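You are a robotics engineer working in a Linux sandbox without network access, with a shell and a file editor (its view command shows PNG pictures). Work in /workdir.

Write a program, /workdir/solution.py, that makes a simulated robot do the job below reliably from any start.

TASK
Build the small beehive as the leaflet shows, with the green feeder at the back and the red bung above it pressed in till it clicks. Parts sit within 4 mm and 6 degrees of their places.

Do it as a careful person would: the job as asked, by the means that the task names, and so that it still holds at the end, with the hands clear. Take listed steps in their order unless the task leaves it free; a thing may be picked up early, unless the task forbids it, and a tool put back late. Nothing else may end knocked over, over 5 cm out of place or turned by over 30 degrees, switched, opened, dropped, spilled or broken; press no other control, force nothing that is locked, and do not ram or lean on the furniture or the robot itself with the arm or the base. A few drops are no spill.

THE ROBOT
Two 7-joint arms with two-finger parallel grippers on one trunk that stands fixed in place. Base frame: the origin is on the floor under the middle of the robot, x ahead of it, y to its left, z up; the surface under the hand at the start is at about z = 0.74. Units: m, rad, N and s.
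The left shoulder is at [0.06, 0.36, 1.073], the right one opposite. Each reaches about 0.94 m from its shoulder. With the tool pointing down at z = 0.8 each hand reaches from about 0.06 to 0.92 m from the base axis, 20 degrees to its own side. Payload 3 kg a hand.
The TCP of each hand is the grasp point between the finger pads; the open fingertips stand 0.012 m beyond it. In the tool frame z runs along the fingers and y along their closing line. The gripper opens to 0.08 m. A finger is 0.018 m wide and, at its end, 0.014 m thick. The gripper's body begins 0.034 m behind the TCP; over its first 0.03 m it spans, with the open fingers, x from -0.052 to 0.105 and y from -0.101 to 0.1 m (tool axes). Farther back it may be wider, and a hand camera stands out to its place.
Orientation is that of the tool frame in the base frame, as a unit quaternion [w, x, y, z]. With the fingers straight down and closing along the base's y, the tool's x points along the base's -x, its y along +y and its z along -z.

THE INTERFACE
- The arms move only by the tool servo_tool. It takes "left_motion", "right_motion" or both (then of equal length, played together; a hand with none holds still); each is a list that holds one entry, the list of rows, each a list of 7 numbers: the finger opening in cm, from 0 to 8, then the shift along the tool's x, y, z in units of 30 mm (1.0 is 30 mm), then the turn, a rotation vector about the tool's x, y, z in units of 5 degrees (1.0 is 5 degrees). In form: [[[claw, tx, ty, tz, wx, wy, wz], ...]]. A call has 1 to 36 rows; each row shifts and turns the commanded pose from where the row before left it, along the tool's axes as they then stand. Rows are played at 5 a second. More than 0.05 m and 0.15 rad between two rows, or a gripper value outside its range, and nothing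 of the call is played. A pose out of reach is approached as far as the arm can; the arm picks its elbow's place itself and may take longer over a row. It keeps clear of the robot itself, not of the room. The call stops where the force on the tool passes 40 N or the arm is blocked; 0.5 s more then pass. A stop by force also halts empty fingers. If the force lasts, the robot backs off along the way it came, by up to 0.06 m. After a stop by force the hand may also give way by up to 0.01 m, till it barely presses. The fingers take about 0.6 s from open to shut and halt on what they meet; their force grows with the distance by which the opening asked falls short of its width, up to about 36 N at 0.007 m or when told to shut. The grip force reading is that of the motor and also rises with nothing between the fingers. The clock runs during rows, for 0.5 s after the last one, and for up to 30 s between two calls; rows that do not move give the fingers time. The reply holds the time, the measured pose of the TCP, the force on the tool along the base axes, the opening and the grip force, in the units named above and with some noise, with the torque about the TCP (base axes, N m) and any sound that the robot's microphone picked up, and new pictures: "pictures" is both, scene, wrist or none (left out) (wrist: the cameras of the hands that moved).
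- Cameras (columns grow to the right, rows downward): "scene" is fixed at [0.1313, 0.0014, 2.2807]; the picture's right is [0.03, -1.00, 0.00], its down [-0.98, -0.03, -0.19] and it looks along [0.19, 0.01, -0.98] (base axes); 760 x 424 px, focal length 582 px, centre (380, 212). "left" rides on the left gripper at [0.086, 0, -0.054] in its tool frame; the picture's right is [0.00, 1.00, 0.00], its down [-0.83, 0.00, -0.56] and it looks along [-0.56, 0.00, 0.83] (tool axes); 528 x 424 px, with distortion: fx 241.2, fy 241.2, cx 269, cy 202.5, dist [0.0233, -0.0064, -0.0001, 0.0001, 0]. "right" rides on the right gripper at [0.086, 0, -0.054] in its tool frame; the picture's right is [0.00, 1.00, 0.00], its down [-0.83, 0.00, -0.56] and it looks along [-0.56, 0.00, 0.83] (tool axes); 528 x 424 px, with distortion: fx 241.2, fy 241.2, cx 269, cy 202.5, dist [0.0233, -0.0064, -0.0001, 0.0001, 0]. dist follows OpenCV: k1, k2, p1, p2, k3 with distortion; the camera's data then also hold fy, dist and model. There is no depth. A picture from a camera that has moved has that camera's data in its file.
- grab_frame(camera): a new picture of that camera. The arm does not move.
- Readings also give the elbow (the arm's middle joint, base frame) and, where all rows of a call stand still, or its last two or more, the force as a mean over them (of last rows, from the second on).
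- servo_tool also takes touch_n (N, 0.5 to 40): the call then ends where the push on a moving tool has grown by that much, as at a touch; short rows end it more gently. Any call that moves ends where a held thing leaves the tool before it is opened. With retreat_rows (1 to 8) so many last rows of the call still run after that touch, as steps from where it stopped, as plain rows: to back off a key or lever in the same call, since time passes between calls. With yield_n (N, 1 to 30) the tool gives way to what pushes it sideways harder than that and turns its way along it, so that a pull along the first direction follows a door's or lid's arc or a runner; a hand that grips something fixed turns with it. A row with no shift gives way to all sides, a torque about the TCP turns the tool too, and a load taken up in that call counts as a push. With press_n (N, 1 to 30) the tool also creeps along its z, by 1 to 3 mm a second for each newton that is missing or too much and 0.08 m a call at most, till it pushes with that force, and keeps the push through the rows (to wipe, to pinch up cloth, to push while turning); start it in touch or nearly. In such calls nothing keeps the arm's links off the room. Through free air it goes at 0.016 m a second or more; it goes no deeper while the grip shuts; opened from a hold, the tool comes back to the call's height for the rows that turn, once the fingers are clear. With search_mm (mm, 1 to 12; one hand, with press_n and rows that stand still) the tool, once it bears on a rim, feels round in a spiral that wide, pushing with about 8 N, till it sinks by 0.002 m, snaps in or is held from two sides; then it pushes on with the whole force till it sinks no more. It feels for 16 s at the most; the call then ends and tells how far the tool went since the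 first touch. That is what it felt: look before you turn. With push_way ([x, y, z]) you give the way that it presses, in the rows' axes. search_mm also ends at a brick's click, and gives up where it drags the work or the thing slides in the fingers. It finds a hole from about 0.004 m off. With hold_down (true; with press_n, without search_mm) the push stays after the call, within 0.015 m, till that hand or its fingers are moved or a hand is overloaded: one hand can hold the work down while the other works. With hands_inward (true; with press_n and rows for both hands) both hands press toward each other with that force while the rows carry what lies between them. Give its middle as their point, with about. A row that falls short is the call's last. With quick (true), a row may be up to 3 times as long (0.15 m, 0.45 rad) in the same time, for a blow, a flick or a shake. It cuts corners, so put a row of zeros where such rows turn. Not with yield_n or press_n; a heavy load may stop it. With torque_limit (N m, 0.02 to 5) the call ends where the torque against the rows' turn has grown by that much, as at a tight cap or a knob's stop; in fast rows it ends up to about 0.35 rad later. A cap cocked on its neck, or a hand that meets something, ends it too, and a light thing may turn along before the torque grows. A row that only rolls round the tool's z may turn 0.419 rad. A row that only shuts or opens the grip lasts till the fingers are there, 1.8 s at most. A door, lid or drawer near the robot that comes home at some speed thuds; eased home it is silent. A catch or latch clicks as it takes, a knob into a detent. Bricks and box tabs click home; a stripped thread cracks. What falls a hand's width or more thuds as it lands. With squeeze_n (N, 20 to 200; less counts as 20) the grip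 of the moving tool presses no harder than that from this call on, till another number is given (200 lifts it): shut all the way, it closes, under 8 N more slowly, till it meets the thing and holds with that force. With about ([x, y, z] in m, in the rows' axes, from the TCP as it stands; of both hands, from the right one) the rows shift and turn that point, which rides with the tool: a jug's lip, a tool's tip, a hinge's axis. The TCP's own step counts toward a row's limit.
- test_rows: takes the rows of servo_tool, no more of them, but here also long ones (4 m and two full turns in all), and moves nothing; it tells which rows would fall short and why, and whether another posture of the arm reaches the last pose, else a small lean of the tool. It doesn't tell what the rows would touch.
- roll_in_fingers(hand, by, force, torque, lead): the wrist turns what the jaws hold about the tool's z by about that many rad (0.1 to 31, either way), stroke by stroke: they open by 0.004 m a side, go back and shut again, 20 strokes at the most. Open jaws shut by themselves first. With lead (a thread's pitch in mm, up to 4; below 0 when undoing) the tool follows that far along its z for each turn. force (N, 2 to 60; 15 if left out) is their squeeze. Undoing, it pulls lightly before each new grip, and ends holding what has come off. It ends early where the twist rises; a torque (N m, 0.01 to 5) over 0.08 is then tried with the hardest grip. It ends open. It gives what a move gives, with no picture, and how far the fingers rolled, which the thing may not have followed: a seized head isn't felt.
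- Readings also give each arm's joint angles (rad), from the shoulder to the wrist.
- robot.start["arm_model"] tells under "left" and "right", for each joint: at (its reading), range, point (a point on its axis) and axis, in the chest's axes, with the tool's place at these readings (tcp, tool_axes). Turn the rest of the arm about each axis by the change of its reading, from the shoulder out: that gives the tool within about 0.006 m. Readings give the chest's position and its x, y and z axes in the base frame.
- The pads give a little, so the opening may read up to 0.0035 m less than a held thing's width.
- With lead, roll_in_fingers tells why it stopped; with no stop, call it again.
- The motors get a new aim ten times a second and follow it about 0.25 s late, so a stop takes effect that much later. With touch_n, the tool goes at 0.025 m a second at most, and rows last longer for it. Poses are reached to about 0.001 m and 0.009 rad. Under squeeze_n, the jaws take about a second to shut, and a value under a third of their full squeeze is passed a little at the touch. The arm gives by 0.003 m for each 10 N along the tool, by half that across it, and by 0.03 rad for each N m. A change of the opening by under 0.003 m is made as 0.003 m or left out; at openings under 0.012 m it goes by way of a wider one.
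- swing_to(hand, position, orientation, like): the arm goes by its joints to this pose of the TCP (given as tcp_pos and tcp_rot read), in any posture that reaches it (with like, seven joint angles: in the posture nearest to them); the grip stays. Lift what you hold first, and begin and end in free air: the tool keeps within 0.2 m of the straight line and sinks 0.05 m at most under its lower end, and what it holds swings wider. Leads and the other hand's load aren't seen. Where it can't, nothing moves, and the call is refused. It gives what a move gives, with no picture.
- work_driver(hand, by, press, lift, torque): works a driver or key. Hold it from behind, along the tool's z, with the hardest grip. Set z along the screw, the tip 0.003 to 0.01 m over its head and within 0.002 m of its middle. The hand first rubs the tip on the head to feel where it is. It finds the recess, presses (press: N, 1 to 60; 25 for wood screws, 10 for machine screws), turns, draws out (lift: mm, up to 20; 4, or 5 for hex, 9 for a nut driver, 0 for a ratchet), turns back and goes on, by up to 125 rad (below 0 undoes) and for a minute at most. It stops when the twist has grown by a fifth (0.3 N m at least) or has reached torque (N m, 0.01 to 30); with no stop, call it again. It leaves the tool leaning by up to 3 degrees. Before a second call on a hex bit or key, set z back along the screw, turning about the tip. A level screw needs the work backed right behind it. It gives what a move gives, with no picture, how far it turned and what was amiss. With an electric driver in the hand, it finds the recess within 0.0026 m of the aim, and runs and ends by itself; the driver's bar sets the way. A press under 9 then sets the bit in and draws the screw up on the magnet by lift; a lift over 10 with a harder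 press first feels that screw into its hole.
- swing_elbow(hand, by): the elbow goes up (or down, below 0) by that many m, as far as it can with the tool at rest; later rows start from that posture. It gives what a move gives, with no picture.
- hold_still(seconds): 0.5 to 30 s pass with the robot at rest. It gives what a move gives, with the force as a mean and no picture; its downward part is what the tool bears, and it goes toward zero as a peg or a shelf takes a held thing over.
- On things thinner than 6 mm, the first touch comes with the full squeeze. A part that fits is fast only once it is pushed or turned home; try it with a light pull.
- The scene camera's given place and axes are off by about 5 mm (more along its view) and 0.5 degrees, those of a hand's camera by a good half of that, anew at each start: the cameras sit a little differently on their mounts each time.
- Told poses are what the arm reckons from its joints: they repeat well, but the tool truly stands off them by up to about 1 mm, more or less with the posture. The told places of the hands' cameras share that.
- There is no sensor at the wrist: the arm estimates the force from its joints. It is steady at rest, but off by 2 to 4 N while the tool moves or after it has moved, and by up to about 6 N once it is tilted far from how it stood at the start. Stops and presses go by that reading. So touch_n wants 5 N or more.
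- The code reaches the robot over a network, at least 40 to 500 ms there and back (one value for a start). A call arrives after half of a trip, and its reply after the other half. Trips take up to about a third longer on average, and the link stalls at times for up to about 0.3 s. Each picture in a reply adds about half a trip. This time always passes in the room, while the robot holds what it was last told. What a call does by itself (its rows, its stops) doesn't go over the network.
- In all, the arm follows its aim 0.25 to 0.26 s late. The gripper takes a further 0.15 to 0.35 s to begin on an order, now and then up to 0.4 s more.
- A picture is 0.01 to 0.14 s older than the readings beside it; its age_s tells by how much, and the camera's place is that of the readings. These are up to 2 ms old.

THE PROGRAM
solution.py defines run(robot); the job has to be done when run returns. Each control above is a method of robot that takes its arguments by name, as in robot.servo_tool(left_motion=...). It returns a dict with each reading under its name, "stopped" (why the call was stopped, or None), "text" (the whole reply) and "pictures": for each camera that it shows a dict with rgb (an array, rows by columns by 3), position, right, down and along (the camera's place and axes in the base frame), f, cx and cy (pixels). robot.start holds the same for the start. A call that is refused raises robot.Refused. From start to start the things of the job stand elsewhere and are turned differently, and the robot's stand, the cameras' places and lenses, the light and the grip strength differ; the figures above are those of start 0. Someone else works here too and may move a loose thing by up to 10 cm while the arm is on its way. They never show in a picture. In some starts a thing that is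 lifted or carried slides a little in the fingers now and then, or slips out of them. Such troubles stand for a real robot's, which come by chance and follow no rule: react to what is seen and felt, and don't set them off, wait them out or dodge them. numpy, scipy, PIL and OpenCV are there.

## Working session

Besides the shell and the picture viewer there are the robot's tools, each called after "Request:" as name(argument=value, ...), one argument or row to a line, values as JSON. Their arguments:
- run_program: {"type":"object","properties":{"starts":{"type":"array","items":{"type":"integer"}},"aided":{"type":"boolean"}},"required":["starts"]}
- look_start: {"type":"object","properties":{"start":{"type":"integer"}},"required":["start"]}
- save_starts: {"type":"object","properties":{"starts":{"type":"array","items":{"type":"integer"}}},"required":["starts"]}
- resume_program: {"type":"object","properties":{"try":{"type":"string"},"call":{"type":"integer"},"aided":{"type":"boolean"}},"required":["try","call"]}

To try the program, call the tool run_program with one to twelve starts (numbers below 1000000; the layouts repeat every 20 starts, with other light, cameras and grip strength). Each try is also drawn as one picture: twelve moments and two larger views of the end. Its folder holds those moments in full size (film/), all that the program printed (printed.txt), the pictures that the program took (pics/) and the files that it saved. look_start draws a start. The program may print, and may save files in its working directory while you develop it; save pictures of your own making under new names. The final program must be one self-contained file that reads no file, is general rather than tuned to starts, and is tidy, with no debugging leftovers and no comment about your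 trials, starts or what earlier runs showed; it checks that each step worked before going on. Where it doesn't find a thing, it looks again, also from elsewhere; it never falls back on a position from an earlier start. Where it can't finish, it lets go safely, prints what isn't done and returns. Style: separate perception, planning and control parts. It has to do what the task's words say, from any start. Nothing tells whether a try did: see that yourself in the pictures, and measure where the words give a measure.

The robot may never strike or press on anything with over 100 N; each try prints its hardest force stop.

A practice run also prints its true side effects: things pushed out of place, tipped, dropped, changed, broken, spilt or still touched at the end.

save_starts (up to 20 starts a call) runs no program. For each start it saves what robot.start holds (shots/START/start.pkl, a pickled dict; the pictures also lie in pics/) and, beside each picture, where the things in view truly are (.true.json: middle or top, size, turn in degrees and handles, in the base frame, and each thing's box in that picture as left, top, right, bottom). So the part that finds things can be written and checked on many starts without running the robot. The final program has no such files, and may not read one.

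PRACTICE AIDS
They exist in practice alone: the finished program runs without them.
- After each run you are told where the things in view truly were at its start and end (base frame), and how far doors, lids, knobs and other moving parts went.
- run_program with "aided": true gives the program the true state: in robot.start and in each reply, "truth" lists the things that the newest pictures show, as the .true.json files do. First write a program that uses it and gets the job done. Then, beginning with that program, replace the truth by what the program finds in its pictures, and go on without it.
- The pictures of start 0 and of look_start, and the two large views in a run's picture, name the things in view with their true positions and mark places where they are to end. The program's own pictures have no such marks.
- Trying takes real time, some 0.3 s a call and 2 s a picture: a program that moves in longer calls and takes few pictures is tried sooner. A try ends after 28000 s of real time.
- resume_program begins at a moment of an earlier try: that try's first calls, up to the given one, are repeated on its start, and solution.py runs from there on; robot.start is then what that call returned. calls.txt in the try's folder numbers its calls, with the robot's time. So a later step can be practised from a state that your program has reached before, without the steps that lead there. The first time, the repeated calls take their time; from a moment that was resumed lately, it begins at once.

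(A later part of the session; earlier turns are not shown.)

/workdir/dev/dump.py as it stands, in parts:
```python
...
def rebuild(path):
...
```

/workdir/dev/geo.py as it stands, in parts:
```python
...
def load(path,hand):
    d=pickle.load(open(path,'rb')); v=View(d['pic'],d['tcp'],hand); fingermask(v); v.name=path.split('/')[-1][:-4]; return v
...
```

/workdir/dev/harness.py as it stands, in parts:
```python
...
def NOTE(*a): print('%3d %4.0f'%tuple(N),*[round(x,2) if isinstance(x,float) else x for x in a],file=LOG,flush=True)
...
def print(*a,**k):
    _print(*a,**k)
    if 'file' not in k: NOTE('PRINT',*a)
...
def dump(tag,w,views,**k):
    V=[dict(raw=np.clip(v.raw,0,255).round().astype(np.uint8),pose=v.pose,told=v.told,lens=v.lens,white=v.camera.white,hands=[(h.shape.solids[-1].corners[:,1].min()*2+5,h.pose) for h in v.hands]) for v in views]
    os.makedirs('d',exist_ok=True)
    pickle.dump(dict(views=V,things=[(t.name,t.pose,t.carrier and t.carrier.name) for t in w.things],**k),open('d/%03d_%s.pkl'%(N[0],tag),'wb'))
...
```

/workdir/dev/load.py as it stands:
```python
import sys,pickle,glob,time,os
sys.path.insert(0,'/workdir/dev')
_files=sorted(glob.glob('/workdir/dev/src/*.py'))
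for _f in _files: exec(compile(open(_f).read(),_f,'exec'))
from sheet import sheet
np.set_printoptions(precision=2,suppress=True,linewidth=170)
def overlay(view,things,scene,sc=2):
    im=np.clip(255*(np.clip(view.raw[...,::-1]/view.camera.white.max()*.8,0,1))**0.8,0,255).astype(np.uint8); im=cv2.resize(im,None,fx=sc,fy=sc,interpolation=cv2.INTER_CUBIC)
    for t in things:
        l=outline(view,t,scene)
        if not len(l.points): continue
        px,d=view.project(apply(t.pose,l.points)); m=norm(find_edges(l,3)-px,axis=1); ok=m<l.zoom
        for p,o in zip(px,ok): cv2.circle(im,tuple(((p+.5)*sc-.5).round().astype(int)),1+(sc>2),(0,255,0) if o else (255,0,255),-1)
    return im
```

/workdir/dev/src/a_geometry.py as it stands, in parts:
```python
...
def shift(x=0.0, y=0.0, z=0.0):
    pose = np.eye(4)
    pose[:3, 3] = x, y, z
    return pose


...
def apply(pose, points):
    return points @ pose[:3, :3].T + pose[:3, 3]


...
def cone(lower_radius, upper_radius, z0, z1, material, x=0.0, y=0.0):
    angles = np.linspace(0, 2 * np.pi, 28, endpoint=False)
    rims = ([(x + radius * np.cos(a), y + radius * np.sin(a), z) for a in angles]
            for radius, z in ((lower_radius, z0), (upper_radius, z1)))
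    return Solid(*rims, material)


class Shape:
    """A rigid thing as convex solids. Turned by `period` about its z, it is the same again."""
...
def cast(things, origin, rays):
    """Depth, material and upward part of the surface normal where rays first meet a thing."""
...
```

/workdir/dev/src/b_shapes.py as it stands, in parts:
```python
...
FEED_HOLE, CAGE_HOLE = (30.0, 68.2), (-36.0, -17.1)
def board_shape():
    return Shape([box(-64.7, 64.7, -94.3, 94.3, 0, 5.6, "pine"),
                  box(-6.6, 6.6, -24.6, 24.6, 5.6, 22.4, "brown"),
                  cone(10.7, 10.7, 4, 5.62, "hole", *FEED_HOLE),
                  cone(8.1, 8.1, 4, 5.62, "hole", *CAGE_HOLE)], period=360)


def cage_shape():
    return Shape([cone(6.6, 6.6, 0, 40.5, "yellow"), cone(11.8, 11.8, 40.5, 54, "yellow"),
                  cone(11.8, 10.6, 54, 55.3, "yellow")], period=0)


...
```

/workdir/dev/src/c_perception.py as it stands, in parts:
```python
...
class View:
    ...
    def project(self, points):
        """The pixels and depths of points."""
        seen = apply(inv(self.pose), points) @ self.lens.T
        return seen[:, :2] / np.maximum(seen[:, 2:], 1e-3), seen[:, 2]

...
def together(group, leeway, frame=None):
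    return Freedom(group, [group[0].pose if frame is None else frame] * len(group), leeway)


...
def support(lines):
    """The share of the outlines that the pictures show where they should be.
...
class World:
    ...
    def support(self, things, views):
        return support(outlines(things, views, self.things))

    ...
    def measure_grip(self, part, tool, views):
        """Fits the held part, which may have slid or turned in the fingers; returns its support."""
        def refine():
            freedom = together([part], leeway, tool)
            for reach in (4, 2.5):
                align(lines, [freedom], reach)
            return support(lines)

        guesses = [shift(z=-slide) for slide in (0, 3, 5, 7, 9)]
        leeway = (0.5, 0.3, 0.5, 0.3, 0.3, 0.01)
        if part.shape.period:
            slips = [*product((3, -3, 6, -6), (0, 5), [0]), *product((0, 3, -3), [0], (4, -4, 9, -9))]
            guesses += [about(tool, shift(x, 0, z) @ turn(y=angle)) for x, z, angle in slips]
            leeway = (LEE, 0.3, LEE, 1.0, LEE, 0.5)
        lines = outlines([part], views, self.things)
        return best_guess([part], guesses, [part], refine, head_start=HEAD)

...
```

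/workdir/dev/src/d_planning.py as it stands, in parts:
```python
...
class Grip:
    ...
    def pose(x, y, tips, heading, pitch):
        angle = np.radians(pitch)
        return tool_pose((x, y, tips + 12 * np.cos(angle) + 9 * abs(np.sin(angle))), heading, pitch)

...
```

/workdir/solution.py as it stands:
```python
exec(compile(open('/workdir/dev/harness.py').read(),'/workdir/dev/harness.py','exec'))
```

```bash
cd /workdir; show(){ echo "== $1"; awk -v a=$2 -v b=$3 '$1>=a && $1<=b' runs/018_start$1/log.txt | cut -c1-170; }; show 3 97 130; show 8 75 110; show 1 222 240; show 1 300 330; show 0 253 270; show 2 120 135; show 6 179 200; grep -A3 "short time" runs/018_start3/log.txt | cut -c1-400; python - <<'E'
import pickle,numpy as np
H=pickle.load(open('runs/018_start3/hist.pkl','rb'))
for n,name,r,held in H[330:378]:
    if 'left_tcp_pos' in r: print(n,name,r['left_tcp_pos'],r['left_joint angles'])
E
```

```text
== 3
 97  223 landed body 0.31 [ 215.2 -216.4   32.    -1.2   88.7   -2. ] 7.8s
 97  223 fallen body False [690.4 294.2 796.4] 0 9.6s
124  288 landed body 0.73 [-259.   219.4  -42.8    0.2    0.1   -0.6] 26.4s
124  288 fallen body True [772.3 300.3 796. ] 0 36.9s
124  288 plan body ('left', 0.2, array([-64.5,   0. ,  95. ]), 0) 0.1s
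126  322 hive floor 0.78 [ 0.2  0.3 -0.   0.1  0.   0.1] entrance block [454.9  46.3 775.1] 0.1s
126  322 plan body ('left', 0.2, array([-64.5,   0. ,  95. ]), 0) 0.1s
128  326 locate body True 0.77 [773.  300.2 796.3] -91.5 1.3s
== 8
 75  159 PRINT Trouble: could not take the body: the hand met something on its way.
 81  171 landed body 0.28 [203.7 -71.2  23.8  32.2  82.8 -33.2] 8.8s
 81  171 fallen body False [675.7 358.9 796.8] 0 10.6s
108  232 landed body 0.79 [234.7 -98.6 -43.6  -0.   -0.1 -42.1] 27.0s
108  232 fallen body True [602.8 377.4 796.6] 0 37.2s
108  232 plan body ('left', 0.2, array([-64.5,   0. ,  95. ]), 0) 0.2s
110  266 hive floor 0.91 [-0.8  0.1  0.6  0.   0.1  0.1] entrance block [417.7 137.7 776.1] 0.1s
110  266 plan body ('left', 0.2, array([-64.5,   0. ,  95. ]), 0) 0.1s
== 1
222  429   stop left stopped in row 4 (left hand): the held thing left the tool [0.4178, -0.1091, 0.8236] [-1.2, 0.1, 0.4] []
222  429 PRINT Trouble: the crown board slipped out of the fingers.
230  448 locate roof True 0.7 [644.6 -90.1 780.8] 81.3 0.1s
230  448 locate bung True 0.88 [ 386.8 -307.   749.5] 0.0 0.1s
230  448 locate cage block True 0.91 [ 469.9 -275.3  754.8] -0.0 0.1s
230  448 landed crown board 0.96 [-237.7  265.7 -149.3    0.    -0.1  -99.8] 3.6s
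230  448 fallen crown board True [ 418.3 -109.   750.8] 0 5.6s
230  448 plan crown board ('left', 3.1, array([ 0. ,  0. , 21.1]), 12) 0.0s
232  459 hive floor 0.82 [ 0.  -0.1  0.3  0.   0.   0. ] entrance block [779.6 126.8 775.4] 0.5s
232  459 plan crown board ('left', 3.1, array([ 0. ,  0. , 21.1]), 12) 0.0s
236  473 locate crown board True 0.88 [ 418.3 -109.   751.3] -10.2 0.5s
== 1
301  585 hive floor 0.86 [-0.2 -1.1 -0.3 -0.  -0.1 -0.2] bung [616.8 157.  899.1] 0.8s
301  585 landed bung 0.91 [ 0.1  0.  -0.5  0.4 -0.2  0. ] 0.1s
301  585 plan queen cage ('right', 2.7, array([ 0. ,  0. , 56.6]), 12) 0.4s
304  592 locate queen cage False 0.51 [ 546.1 -382.8  767. ] 0.0 0.0s
304  592 PRINT Trouble: the queen cage is not where it was.
312  610 locate cage block True 0.84 [ 469.7 -275.3  754.7] 0.1 0.1s
312  610 landed queen cage 0.88 [-152.1 -474.1 -116.    -0.2   -0.2    0.5] 0.1s
312  610 fallen queen cage True [ 545.9 -382.7  767.3] 0 1.9s
312  610 plan queen cage ('right', 2.7, array([ 0. ,  0. , 56.6]), 12) 0.4s
315  618 locate queen cage True 0.53 [ 545.6 -382.8  767.2] 0.1 0.1s
322  630 held queen cage 0.64 [-0.8  0.4 -0.6 -0.3 -0.1  0. ] 0.0s
327  642 held queen cage 0.61 [-0.7  0.3 -0.8 -0.3  0.   0. ] 0.0s
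327  642 hive floor 0.83 [ 0.3  0.6  0.4 -0.1 -0.1  0. ] bung [616.3 156.9 899. ] 0.5s
329  646   lowered queen cage [-0.2 -0.6 -0.6 -0.2 -0.1 -0.2] 0
330  646 held queen cage 0.54 [ 0. -0. -0. -0.  0. -0.] 0.0s
== 0
253  504 PRINT Trouble: could not take the bung: the fingers closed to 0 mm.
261  526 locate queen cage True 0.88 [ 329.4 -127.5  767.2] 0.0 0.1s
261  526 locate cage block True 0.9 [ 419.5 -275.5  755. ] 0.0 0.1s
261  526 landed bung 0.93 [-309.1 -535.  -149.9    1.     1.2   -6.4] 1.4s
261  526 fallen bung True [ 330.9 -394.   749.9] 0 3.1s
261  526 plan bung ('right', 3.9, array([ 0. ,  0. , 23.1]), 24) 0.3s
264  539 locate bung True 0.86 [ 331.4 -394.4  749.9] 1.3 0.0s
== 2
120  234   stop left stopped in row 7 (left hand): the held thing left the tool [0.4954, 0.4154, 0.8604] [-0.3, 0.8, -2.2] []
120  234 PRINT Trouble: the comb frame slipped out of the fingers.
128  254 locate frame stand True 0.69 [496.2 348.1 789.9] 0.3 0.6s
128  254 landed comb frame 0.82 [264.4 168.3 -50.5   1.8  -0.9 -87.5] 4.5s
128  254 fallen comb frame True [496.1 417.  794.2] 2 6.5s
128  254 plan comb frame ('left', 3.9, array([ 0.,  0., 85.]), 0) 0.1s
130  265 locate comb frame True 0.76 [496.7 416.5 793.9] 0.4 1.7s
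== 6
179  390   stop left stopped in row 5 (left hand): the held thing left the tool [0.5067, 0.2756, 0.8985] [-0.7, 1.2, -2.2] []
179  390 PRINT Trouble: the comb frame slipped out of the fingers.
187  411 locate frame stand True 0.66 [507.8 309.2 789.2] -1.7 0.3s
187  411 landed comb frame 0.71 [243.6  22.1 -50.6   1.5  -0.9 -89.8] 4.7s
187  411 fallen comb frame True [507.7 276.3 793.5] 2 6.6s
187  411 plan comb frame ('left', 3.9, array([ 0.,  0., 85.]), 0) 0.1s
189  421 locate comb frame True 0.77 [507.4 276.7 793.2] -1.6 2.0s
196  436 held comb frame 0.89 [-0.4  0.1  0.6  0.  -0.5  0.1] 0.1s
374  798   short time: 797.6
left_tcp_pos: [0.4689, 0.2612, 1.1013]
left_tcp_rot: [0.074, 0.52, 0.849, -0.059]
left_contact_force: [-1.2, 0.9, -0.1]
332 servo_tool [0.4831, 0.2253, 1.1025] [0.794, -0.463, -0.499, 2.445, -0.065, 0.977, -0.86]
333 servo_tool [0.616, 0.0124, 0.956] [0.892, 0.468, -0.377, 1.763, 0.204, 0.946, -0.873]
334 servo_tool [0.6167, 0.0135, 0.9454] [0.915, 0.487, -0.403, 1.77, 0.23, 0.929, -0.89]
335 servo_tool [0.6157, 0.0134, 0.9266] [0.901, 0.515, -0.387, 1.775, 0.237, 0.902, -0.899]
336 servo_tool [0.6158, 0.0134, 0.9265] [0.901, 0.515, -0.386, 1.775, 0.237, 0.901, -0.899]
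337 servo_tool [0.6159, 0.0133, 0.9265] [0.901, 0.515, -0.386, 1.775, 0.237, 0.901, -0.899]
338 servo_tool [0.6161, 0.0133, 0.9265] [0.899, 0.515, -0.386, 1.775, 0.237, 0.899, -0.899]
339 servo_tool [0.6163, 0.0132, 0.9265] [0.899, 0.517, -0.384, 1.773, 0.237, 0.901, -0.899]
340 servo_tool [0.6166, 0.013, 0.9258] [0.897, 0.518, -0.384, 1.773, 0.239, 0.899, -0.899]
341 servo_tool [0.6165, 0.013, 0.9258] [0.897, 0.517, -0.382, 1.775, 0.239, 0.894, -0.901]
342 servo_tool [0.6167, 0.013, 0.9237] [0.897, 0.52, -0.382, 1.777, 0.239, 0.89, -0.901]
343 servo_tool [0.6165, 0.0128, 0.921] [0.895, 0.524, -0.38, 1.778, 0.241, 0.885, -0.901]
344 servo_tool [0.616, 0.0138, 0.9604] [0.897, 0.464, -0.387, 1.756, 0.206, 0.965, -0.88]
345 servo_tool [0.616, 0.0139, 1.0398] [0.895, 0.372, -0.391, 1.677, 0.154, 1.121, -0.848]
347 servo_tool [0.6162, 0.0136, 1.0401] [0.895, 0.372, -0.391, 1.676, 0.154, 1.121, -0.846]
349 servo_tool [0.6162, 0.0137, 1.0401] [0.895, 0.372, -0.391, 1.676, 0.154, 1.121, -0.846]
350 servo_tool [0.6161, 0.0136, 1.0402] [0.895, 0.372, -0.391, 1.676, 0.154, 1.121, -0.846]
352 servo_tool [0.6162, 0.0136, 1.0401] [0.895, 0.374, -0.391, 1.676, 0.154, 1.121, -0.846]
353 servo_tool [0.6162, 0.0137, 1.0401] [0.895, 0.374, -0.391, 1.676, 0.154, 1.121, -0.846]
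354 servo_tool [0.6162, 0.0138, 1.0401] [0.894, 0.372, -0.389, 1.676, 0.154, 1.121, -0.846]
355 servo_tool [0.6161, 0.0137, 1.0401] [0.894, 0.372, -0.389, 1.676, 0.154, 1.121, -0.846]
356 servo_tool [0.6162, 0.0137, 1.0401] [0.894, 0.372, -0.389, 1.676, 0.154, 1.121, -0.846]
357 servo_tool [0.6162, 0.0137, 1.0401] [0.894, 0.372, -0.389, 1.676, 0.154, 1.121, -0.846]
359 servo_tool [0.6162, 0.0136, 1.0401] [0.894, 0.372, -0.389, 1.676, 0.152, 1.121, -0.846]
360 servo_tool [0.3495, 0.5801, 1.0775] [0.182, -0.791, -0.728, 2.587, -0.522, 1.246, -0.195]
361 servo_tool [0.3498, 0.5797, 1.0774] [0.183, -0.789, -0.728, 2.587, -0.522, 1.244, -0.195]
362 servo_tool [0.35, 0.58, 1.0773] [0.183, -0.789, -0.728, 2.587, -0.522, 1.244, -0.195]
363 servo_tool [0.3499, 0.58, 1.0774] [0.183, -0.789, -0.728, 2.587, -0.522, 1.244, -0.195]
365 servo_tool [0.3499, 0.58, 1.0773] [0.183, -0.789, -0.728, 2.587, -0.522, 1.244, -0.195]
366 servo_tool [0.3499, 0.58, 1.0774] [0.183, -0.789, -0.728, 2.587, -0.522, 1.244, -0.195]
368 servo_tool [0.35, 0.58, 1.0773] [0.183, -0.789, -0.728, 2.587, -0.522, 1.244, -0.195]
369 servo_tool [0.35, 0.58, 1.0774] [0.183, -0.789, -0.728, 2.587, -0.522, 1.244, -0.195]
370 servo_tool [0.35, 0.58, 1.0773] [0.183, -0.789, -0.728, 2.587, -0.522, 1.244, -0.195]
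371 servo_tool [0.35, 0.58, 1.0773] [0.183, -0.789, -0.728, 2.587, -0.522, 1.244, -0.195]
372 servo_tool [0.35, 0.5799, 1.0773] [0.183, -0.789, -0.728, 2.587, -0.522, 1.244, -0.195]
374 servo_tool [0.4689, 0.2612, 1.1013] [0.894, -0.59, -0.644, 2.491, -0.223, 1.033, -0.681]
375 servo_tool [0.4684, 0.2615, 1.1008] [0.909, -0.6, -0.66, 2.494, -0.237, 1.033, -0.667]
376 servo_tool [0.6168, 0.073, 1.0251] [1.267, 0.347, -0.857, 1.894, 0.284, 0.955, -2.941]
378 servo_tool [0.5122, 0.1634, 1.0256] [1.607, -0.195, -1.145, 2.267, -0.284, 1.035, -0.684]
```

```bash
cd /workdir; cp -r dev/src dev/src_018; sed -i '/^LEE,HEAD=/d; s/leeway = (LEE, 0.3, LEE, 1.0, LEE, 0.5)/leeway = (1.0, 0.3, 1.0, 1.0, 1.0, 0.5)/; s/head_start=HEAD/head_start=0.08/' dev/src/c_perception.py
cat > dev/build.sh <<'E'
#!/bin/bash
# concatenates the sources into the self-contained solution.py
cat /workdir/dev/src/*.py | grep -v 'NOTE(' > /workdir/solution.py
python -m py_compile /workdir/solution.py && wc -l /workdir/solution.py && awk 'length>100' /workdir/solution.py | wc -l
E
chmod +x dev/build.sh; dev/build.sh; cat dev/dump.py; cat dev/zoom.py
```

```text
1893 /workdir/solution.py
15
"""rebuild the world of a perception dump; usage: dump.py out cols scale files..."""
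exec(open('/workdir/dev/load.py').read())
def rebuild(path):
    d=pickle.load(open(path,'rb')); w=World()
    groups,todo=kit(740.); allt=[t for g in groups for t in g]
    names=[t[0] for t in d['things']]
    pool=list(allt); w.things=[]
    for n,p,c in d['things']:
        t=next(t for t in pool if t.name==n); pool.remove(t); t.pose=p; w.things.append(t)
    for t,(n,p,c) in zip(w.things,d['things']): t.carrier=c and next(x for x in w.things if x.name==c)
    V=[]
    for v in d['views']:
        o=View.__new__(View); o.camera=Camera(); o.camera.white=v['white']; o.raw=v['raw'].astype(np.float32); o.pose=v['pose']; o.told=v['told']; o.lens=v['lens']; o.size=o.raw.shape[1::-1]; o._likeness={}
        o.hands=[Thing('hand',hand_shape(round(abs(a)-29*2 if 0 else handw(a))),p) for a,p in v['hands']]
        V.append(o)
    return w,V,w.things[d['i']],d
def handw(a):  # a = 2*min y of last solid + 5
    return a
if __name__=='__main__':
    ims=[]
    for f in sys.argv[2:]:
        w,V,t,d=rebuild(f)
        for v in V:
            im=overlay(v,list({*w.group(t),t,*(w.group(t.receiver) if getattr(t,'receiver',None) and 'loc' not in f else [])}),w.things)
            px,_=v.project(t.middle[None]); c=np.clip(px[0]*2 if v is not V[0] or "held" not in f else np.array([528,300]),(320,260),(1056-320,848-260)).astype(int)
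            im=im[c[1]-260:c[1]+260,c[0]-320:c[0]+320].copy(); cv2.putText(im,os.path.basename(f),(5,20),0,.6,(0,255,255),2); ims.append(im)
    n=int(sys.argv[1])
    while len(ims)%n: ims.append(ims[0]*0)
    cv2.imwrite('/workdir/v/a.png',np.vstack([np.hstack(ims[i:i+n]) for i in range(0,len(ims),n)]))
"""zoom.py half scale cols files... : crop of the first view round the part"""
import sys; _a=sys.argv[1:]; __name__='x'
exec(open('/workdir/dev/dump.py').read())
h,sc,n=map(int,_a[:3]); ims=[]
for f in _a[3:]:
    w,V,t,d=rebuild(f); v=V[0]
    im=overlay(v,list({*w.group(t),t,*(w.group(t.receiver) if getattr(t,'receiver',None) and 'loc' not in f else [])}),w.things,sc)
    c=np.clip(v.project(t.middle[None])[0][0],h,np.subtract(v.size,h)).astype(int)*sc
    im=im[c[1]-h*sc:c[1]+h*sc,c[0]-h*sc:c[0]+h*sc].copy(); cv2.putText(im,f[-27:],(5,20),0,.5,(0,255,255),1); ims.append(im)
while len(ims)%n: ims.append(ims[0]*0)
cv2.imwrite('/workdir/v/a.png',np.vstack([np.hstack(ims[i:i+n]) for i in range(0,len(ims),n)]))
```

Request:
run_program(
  starts=[27,29],
)

```text
start 27: the program ran to its end; ended at 775 s after 404 calls; force stops 0; side effects: none; picture: runs/019_start27/film.png
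truly, at the start (base frame, m): hive floor middle [0.537, -0.002, 0.767], turned -87.0 degrees; entrance block middle [0.439, 0.398, 0.748], turned -96.0 degrees; hive body middle [0.795, 0.126, 0.796], turned 158.0 degrees; comb frame middle [0.408, 0.269, 0.793], turned -2.0 degrees; comb frame middle [0.407, 0.235, 0.793], turned -2.0 degrees; comb frame middle [0.405, 0.167, 0.793], turned -2.0 degrees; comb frame middle [0.404, 0.133, 0.793], turned -2.0 degrees; frame feeder middle [0.406, 0.201, 0.793], turned -2.0 degrees; crown board middle [0.411, -0.233, 0.751], turned 2.0 degrees; queen cage middle [0.519, -0.445, 0.767], turned -27.0 degrees; hive roof middle [0.611, -0.279, 0.782], turned -4.0 degrees; feed bung middle [0.446, -0.447, 0.75], turned 163.0 degrees; frame stand middle [0.406, 0.201, 0.789], turned -2.0 degrees; cage block middle [0.47, -0.375, 0.755], turned -90.0 degrees; leaflet middle [0.871, -0.348, 0.873], turned -80.0 degrees
truly, at the end (base frame, m): hive floor middle [0.538, -0.002, 0.767], turned -87.0 degrees; entrance block middle [0.462, -0.006, 0.776], turned 93.0 degrees; hive body middle [0.555, -0.001, 0.84], turned 93.0 degrees; comb frame middle [0.554, 0.0, 0.844], turned -87.0 degrees; crown board middle [0.555, -0.001, 0.901], turned -87.0 degrees; queen cage middle [0.519, -0.445, 0.767], turned -27.0 degrees; hive roof middle [0.611, -0.279, 0.782], turned -4.0 degrees; feed bung middle [0.625, -0.027, 0.899], turned 91.0 degrees; cage block middle [0.47, -0.375, 0.755], turned -90.0 degrees
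Trouble: could not take the entrance block: the fingers closed to 0 mm.
Trouble: the body slipped out of the fingers.
Trouble: the queen cage is not where it was.
Trouble: the queen cage is not where it was.
Trouble: the queen cage is not where it was.
Trouble: the queen cage is not where it was.
Trouble: the queen cage is not where it was.
Trouble: the queen cage is not where it was.
Trouble: the queen cage is not where it was.
Trouble: the queen cage is not where it was.
Stopped: gave up on the queen cage. Not done: queen cage, roof.

start 29: the program ran to its end; ended at 730 s after 357 calls; force stops 0; side effects: none; picture: runs/019_start29/film.png
truly, at the start (base frame, m): hive floor middle [0.585, 0.166, 0.767], turned -88.0 degrees; entrance block middle [0.552, 0.614, 0.748], turned 15.0 degrees; hive body middle [0.692, 0.422, 0.796], turned 153.0 degrees; comb frame middle [0.43, 0.468, 0.793], turned -3.0 degrees; comb frame middle [0.428, 0.435, 0.793], turned -3.0 degrees; comb frame middle [0.424, 0.367, 0.793], turned -3.0 degrees; comb frame middle [0.422, 0.333, 0.793], turned -3.0 degrees; frame feeder middle [0.426, 0.401, 0.793], turned -3.0 degrees; crown board middle [0.436, -0.052, 0.751], turned 1.0 degrees; queen cage middle [0.392, -0.25, 0.767], turned 136.0 degrees; hive roof middle [0.635, -0.112, 0.782], turned -4.0 degrees; feed bung middle [0.362, -0.327, 0.75], turned -70.0 degrees; frame stand middle [0.426, 0.401, 0.789], turned -3.0 degrees; leaflet middle [0.86, -0.14, 0.873], turned -92.0 degrees; cage block middle [0.47, -0.225, 0.755], turned -90.0 degrees
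truly, at the end (base frame, m): hive floor middle [0.585, 0.166, 0.767], turned -88.0 degrees; hive body middle [0.603, 0.166, 0.84], turned -88.0 degrees; hive roof middle [0.603, 0.167, 0.924], turned 92.0 degrees; frame stand middle [0.426, 0.401, 0.789], turned -3.0 degrees
Trouble: the entrance block slipped out of the fingers.
The hive is built.
```

```bash
cd /workdir; f=$(for r in 1 12 3 5 8 17; do n=$(grep "locate queen cage" runs/018_start$r/log.txt | head -1 | awk '{printf "%03d",$1}'); echo runs/018_start$r/d/${n}_loc.pkl; done); g=$(for r in 1 12 3 ; do n=$(grep "held queen cage" runs/018_start$r/log.txt | head -2 | awk '{printf "%03d\n",$1}'); for k in $n; do echo runs/018_start$r/d/${k}_held.pkl; done; done); python dev/zoom.py 36 6 3 $f; cp v/a.png v/b.png;  python dev/zoom.py 90 2 3 $g; grep -h "queen cage" runs/018_start*/log.txt | grep -E "locate|held" | awk '{print $3,$6,$7}' | sort | tr '\n' ';' | cut -c1-1500
```

```text
held 0.42 [-0.1;held 0.49 [-0.1;held 0.49 [0.1;held 0.53 [-0.2;held 0.54 [;held 0.54 [;held 0.54 [;held 0.54 [;held 0.54 [-0.5;held 0.56 [-0.3;held 0.56 [-0.4;held 0.57 [-0.6;held 0.59 [-0.3;held 0.6 [;held 0.6 [;held 0.6 [;held 0.6 [-0.5;held 0.61 [-0.2;held 0.61 [-0.7;held 0.62 [-0.5;held 0.63 [-0.;held 0.63 [-0.2;held 0.63 [-0.5;held 0.64 [-0.8;held 0.66 [;held 0.66 [-0.3;held 0.66 [-0.6;held 0.67 [-0.;held 0.67 [-0.2;held 0.67 [-0.3;held 0.67 [-0.4;held 0.68 [;held 0.73 [-0.2;held 0.73 [-0.7;held 0.75 [-0.1;held 0.77 [-0.3;locate False 0.51;locate True 0.53;locate True 0.53;locate True 0.57;locate True 0.59;locate True 0.61;locate True 0.61;locate True 0.64;locate True 0.68;locate True 0.69;locate True 0.71;locate True 0.74;locate True 0.75;locate True 0.88;
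```

View /workdir/v/b.png

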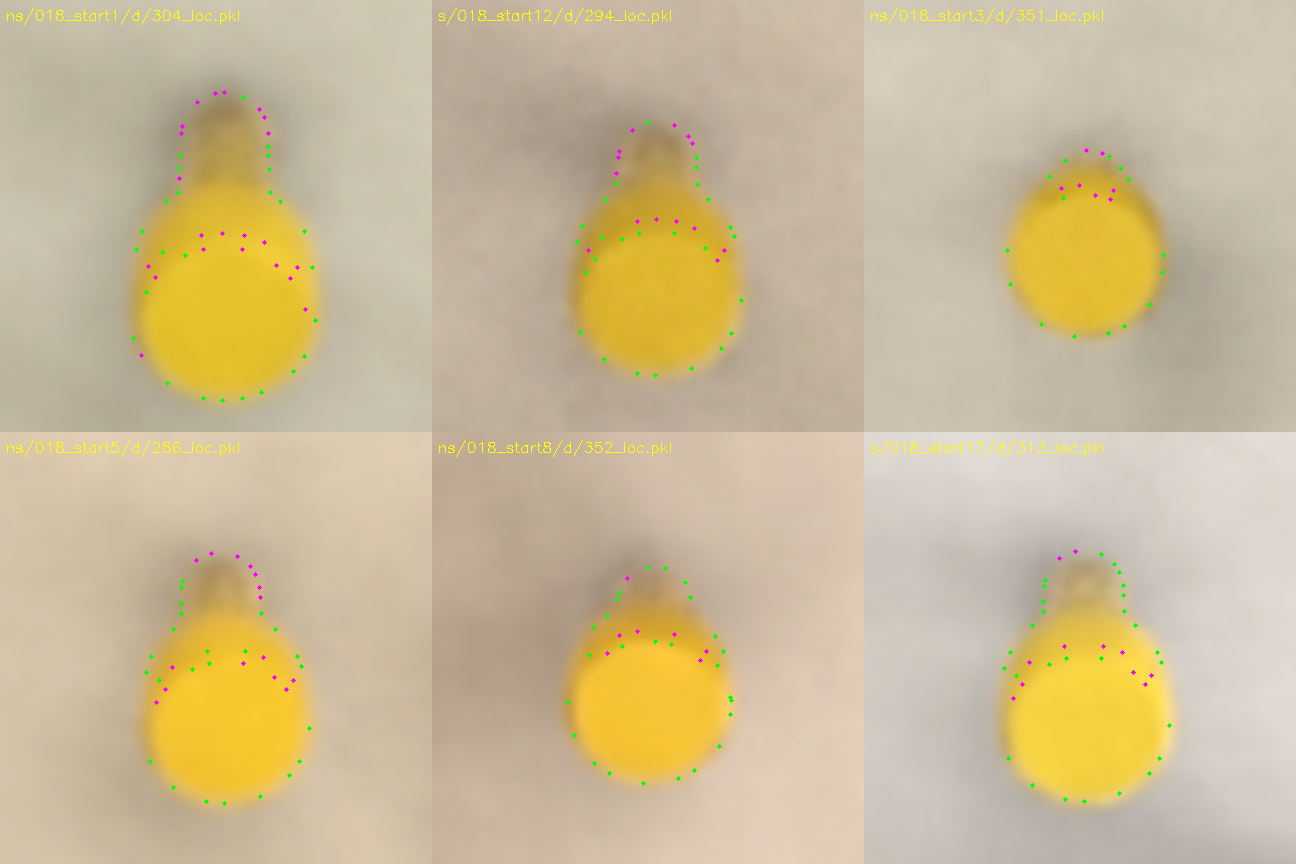

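View /workdir/v/a.png

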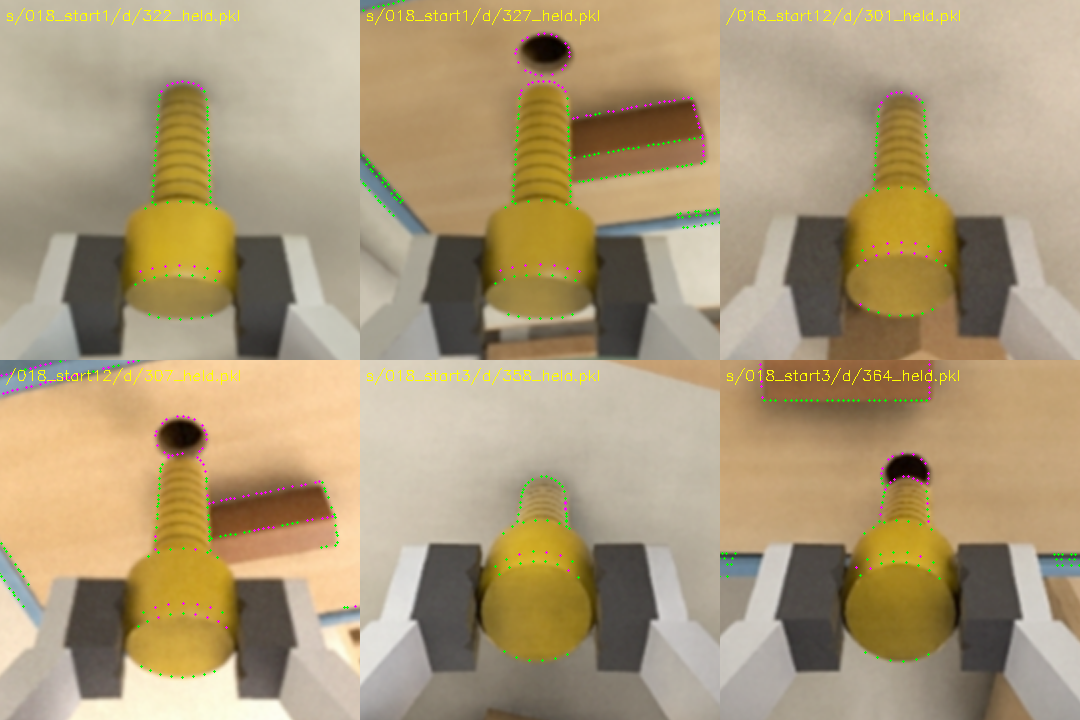

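```bash
cd /workdir; cat > dev/t_cage.py <<'E'
import sys; _a=sys.argv[1:]; __name__='x'
exec(open('/workdir/dev/dump.py').read())
name=_a[0]
D=[]
for run in sorted(glob.glob('/workdir/runs/018_start*')):
    for l in open(run+'/log.txt'):
        p=l.split()
        if len(p)>3 and p[2] in('locate','held') and name in l and p[0].isdigit():
            f='%s/d/%03d_%s.pkl'%(run,int(p[0]),'loc' if p[2]=='locate' else 'held')
            if os.path.exists(f):
                w,V,t,d=rebuild(f)
                if t.name==name and len(V)==1: D.append((p[2],w,V,t,t.pose.copy(),d))
print(len(D))
def ev(shape):
    r={'locate':[],'held':[]}
    for k,w,V,t,p,d in D:
        t.shape=shape; t.pose=p
        fr=together([t],(1,1,.3,.1,.1,.01) if k=='locate' else (.7,.5,.7,.3,.3,.01),shift(*t.middle))
        fit(w.things,V,[fr],(4,2.5)); r[k].append(w.support([t],V))
    return ' '.join('%s %.3f %.2f'%(k,np.mean(v),np.min(v)) for k,v in r.items())
exec(_a[1])
E
python dev/t_cage.py "queen cage" '
print("old",ev(cage_shape()))
for r,top,sr,tip,th,hz in [(11.8,55,6.6,6.6,2,40.5),(11.8,55,6.6,5,3,40.5),(11.8,55,6.6,4,3,40.5),(11.8,55,6.6,5,5,40.5),(11.8,55,6.6,4,5,40.5),(11.8,55,6.6,5.5,2,40.5),(11.5,55,6.6,5,3,40.5),(12,55,6.6,5,3,40.5),(11.8,54,6.6,5,3,40.5),(11.8,55,6.4,5,3,40.5),(11.8,55,6.9,5,3,40.5),(11.8,55,6.6,5,3,40),(11.8,55,6.6,5,3,41)]:
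    print(r,top,sr,tip,th,hz,ev(Shape([cone(tip,sr,0,th,"yellow"),cone(sr,sr,th,hz,"yellow"),cone(r,r,hz,top,"yellow")],period=0)))
'; g=$(for r in 1 12 3 ; do n=$(grep "held bung" runs/018_start$r/log.txt | head -2 | awk '{printf "%03d\n",$1}'); for k in $n; do echo runs/018_start$r/d/${k}_held.pkl; done; done);  python dev/zoom.py 70 3 3 $g
```

```text
49
old locate 0.618 0.49 held 0.639 0.42
11.8 55 6.6 6.6 2 40.5 locate 0.625 0.47 held 0.624 0.30
11.8 55 6.6 5 3 40.5 locate 0.734 0.63 held 0.670 0.30
11.8 55 6.6 4 3 40.5 locate 0.734 0.63 held 0.679 0.30
11.8 55 6.6 5 5 40.5 locate 0.715 0.58 held 0.620 0.30
11.8 55 6.6 4 5 40.5 locate 0.711 0.59 held 0.619 0.30
11.8 55 6.6 5.5 2 40.5 locate 0.682 0.53 held 0.674 0.30
11.5 55 6.6 5 3 40.5 locate 0.761 0.62 held 0.685 0.43
12 55 6.6 5 3 40.5 locate 0.673 0.47 held 0.659 0.35
11.8 54 6.6 5 3 40.5 locate 0.737 0.62 held 0.651 0.31
11.8 55 6.4 5 3 40.5 locate 0.736 0.60 held 0.655 0.30
11.8 55 6.9 5 3 40.5 locate 0.698 0.57 held 0.678 0.30
11.8 55 6.6 5 3 40 locate 0.710 0.53 held 0.649 0.26
11.8 55 6.6 5 3 41 locate 0.735 0.63 held 0.683 0.45
```

View /workdir/v/a.png

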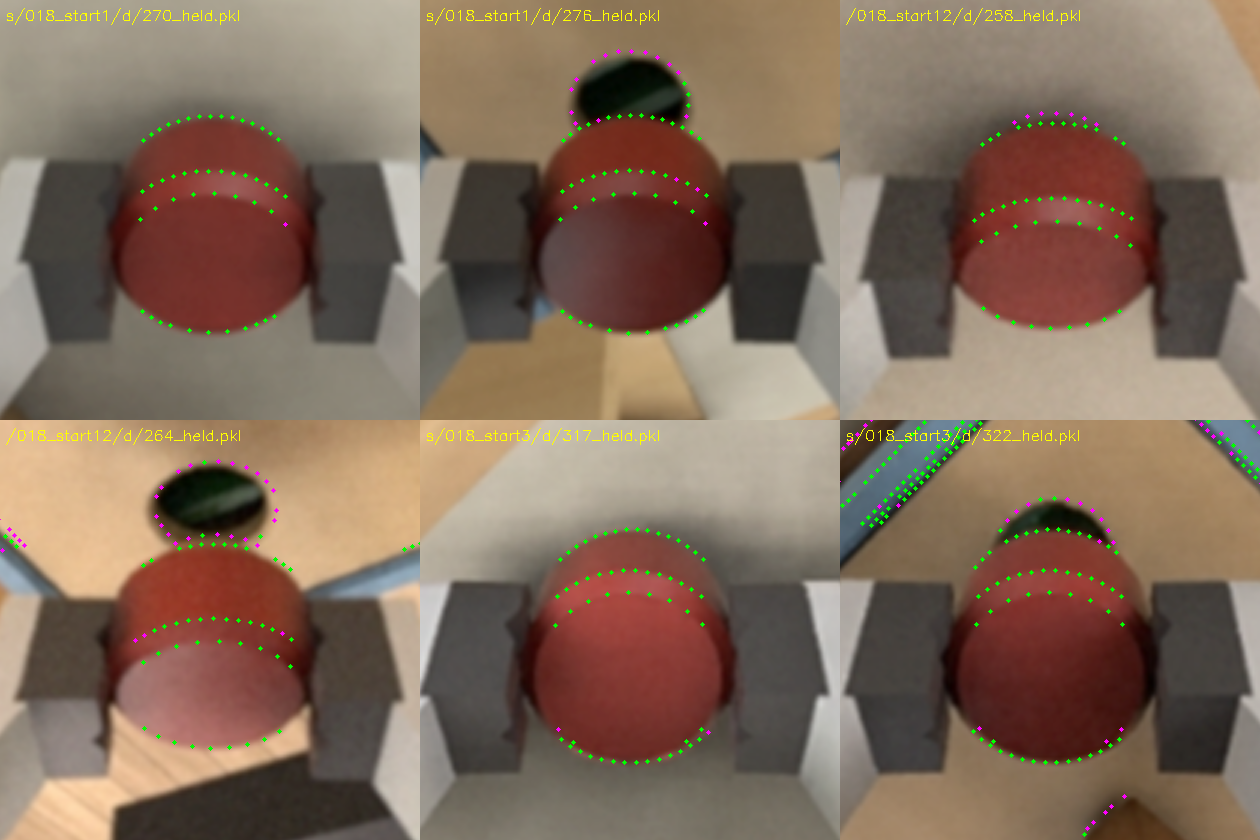

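```bash
cd /workdir; python dev/t_cage.py "queen cage" '
def S(r,top,sr,tip,th,hz,m): return Shape([cone(tip,sr,0,th,m),cone(sr,sr,th,hz,m),cone(r,r,hz,top,"yellow")],period=0)
COLOURS["straw"]=(1.0,.85,.42);COLOURS["straw2"]=(1.0,.85,.55)
for a in [(11.5,55,6.6,4.5,3,41,"yellow"),(11.3,55,6.6,4.5,3,41,"yellow"),(11.5,55,6.6,4.5,2.2,41,"yellow"),(11.5,55,6.6,3.5,3,41,"yellow"),(11.5,55,6.6,4.5,3,41.5,"yellow"),(11.5,54.5,6.6,4.5,3,41,"yellow"),(11.5,55.5,6.6,4.5,3,41,"yellow"),(11.5,55,6.6,4.5,3,41,"straw"),(11.5,55,6.6,4.5,3,41,"straw2"),(11.5,55,6.8,4.5,3,41,"straw"),(11.5,55,6.4,4.5,3,41,"straw")]:
    print(a,ev(S(*a)))
'
cat > dev/t_hole.py <<'E'
import sys; _a=sys.argv[1:]; __name__='x'
exec(open('/workdir/dev/dump.py').read())
res={0:[],1:[]}
for f in sorted(glob.glob('/workdir/runs/018_start*/d/*_hive.pkl')):
    w,V,t,d=rebuild(f); b=next(x for x in w.things if x.name=='crown board')
    if not b.carrier or next(x for x in w.things if x.name=='roof').carrier: continue
    v=V[0]
    for k,(h,r) in enumerate(((FEED_HOLE,10.7),(CAGE_HOLE,8.1))):
        a=np.radians(np.arange(0,360,8)); rr=np.arange(r-3,r+3.01,.1)
        P=np.stack([h[0]+np.outer(np.cos(a),rr),h[1]+np.outer(np.sin(a),rr),np.full((len(a),len(rr)),5.6)],-1)
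        px,dep=v.project(apply(b.pose,P.reshape(-1,3)))
        if dep.min()>170 or px.min()<3 or (px>np.subtract(v.size,4)).any(): continue
        mat=v.cast(w.things,px)[1].reshape(len(a),-1); ok=np.all((mat=='pine')|(mat=='hole'),axis=1)
        if ok.mean()<.6: continue
        g=cv2.remap(v.raw.mean(2).astype(np.float32),px.reshape(len(a),-1,2).astype(np.float32),None,cv2.INTER_CUBIC)
        s=g[:,4:]-g[:,:-4]; e=rr[2:-2][s.argmax(1)]
        A=np.c_[np.cos(a),np.sin(a),np.ones(len(a))][ok]; e=e[ok]; W=np.ones(len(e))
        for _ in range(8):
            x=np.linalg.lstsq(A*W[:,None],e*W,rcond=None)[0]; W=1/(1+((A@x-e)/.3)**2)**.5
        res[k].append(x)
for k in res: a=np.array(res[k]); print(k,len(a),a.mean(0),a.std(0))
E
python dev/t_hole.py
```

```text
49
(11.5, 55, 6.6, 4.5, 3, 41, 'yellow') locate 0.764 0.63 held 0.665 0.40
(11.3, 55, 6.6, 4.5, 3, 41, 'yellow') locate 0.755 0.61 held 0.620 0.27
(11.5, 55, 6.6, 4.5, 2.2, 41, 'yellow') locate 0.748 0.62 held 0.659 0.40
(11.5, 55, 6.6, 3.5, 3, 41, 'yellow') locate 0.764 0.63 held 0.670 0.40
(11.5, 55, 6.6, 4.5, 3, 41.5, 'yellow') locate 0.754 0.63 held 0.588 0.26
(11.5, 54.5, 6.6, 4.5, 3, 41, 'yellow') locate 0.761 0.61 held 0.577 0.26
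(11.5, 55.5, 6.6, 4.5, 3, 41, 'yellow') locate 0.757 0.64 held 0.703 0.43
(11.5, 55, 6.6, 4.5, 3, 41, 'straw') locate 0.727 0.58 held 0.644 0.40
(11.5, 55, 6.6, 4.5, 3, 41, 'straw2') locate 0.705 0.56 held 0.642 0.40
(11.5, 55, 6.8, 4.5, 3, 41, 'straw') locate 0.732 0.57 held 0.652 0.40
(11.5, 55, 6.4, 4.5, 3, 41, 'straw') locate 0.719 0.58 held 0.629 0.40
0 14 [-0.09 -0.01 10.29] [0.41 0.45 0.29]
1 21 [-0.04  0.45  7.43] [0.5  0.46 0.16]
```

```bash
cd /workdir; python - <<'E'
import re
p='dev/src/b_shapes.py'; s=open(p).read()
s=s.replace('''cone(10.7, 10.7, 4, 5.62, "hole", *FEED_HOLE)''','''cone(10.3, 10.3, 4, 5.62, "hole", *FEED_HOLE)''').replace('cone(8.1, 8.1, 4, 5.62','cone(7.5, 7.5, 4, 5.62')
s=s.replace('''    return Shape([cone(6.6, 6.6, 0, 40.5, "yellow"), cone(11.8, 11.8, 40.5, 54, "yellow"),
                  cone(11.8, 10.6, 54, 55.3, "yellow")], period=0)''','''    return Shape([cone(4, 6.6, 0, 3, "yellow"), cone(6.6, 6.6, 3, 40.8, "yellow"),
                  cone(11.6, 11.6, 40.8, 55.6, "yellow")], period=0)''')
open(p,'w').write(s)
E
python dev/t_cage.py "queen cage" '
print(ev(cage_shape()))
r=[(w.support([t],V),i) for i,(k,w,V,t,p,d) in enumerate(D) if k=="held"]
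print([round(x[0],2) for x in r])
ims=[]
for s,i in sorted(r)[:6]:
    k,w,V,t,p,d=D[i]; v=V[0]; sc=3;h=70
    im=overlay(v,[t],w.things,sc); c=np.clip(v.project(t.middle[None])[0][0]+[0,20],h,np.subtract(v.size,h)).astype(int)*sc
    ims.append(im[c[1]-h*sc:c[1]+h*sc,c[0]-h*sc:c[0]+h*sc])
cv2.imwrite("/workdir/v/a.png",np.vstack([np.hstack(ims[:3]),np.hstack(ims[3:])]))
'
```

```text
49
locate 0.754 0.63 held 0.687 0.34
[np.float64(0.76), np.float64(0.77), np.float64(0.51), np.float64(0.84), np.float64(0.87), np.float64(0.61), np.float64(0.77), np.float64(0.73), np.float64(0.42), np.float64(0.79), np.float64(0.72), np.float64(0.54), np.float64(0.78), np.float64(0.77), np.float64(0.65), np.float64(0.77), np.float64(0.73), np.float64(0.51), np.float64(0.75), np.float64(0.79), np.float64(0.44), np.float64(0.86), np.float64(0.54), np.float64(0.6), np.float64(0.88), np.float64(0.76), np.float64(0.73), np.float64(0.79), np.float64(0.76), np.float64(0.48), np.float64(0.8), np.float64(0.57), np.float64(0.34), np.float64(0.8), np.float64(0.58), np.float64(0.75)]
```

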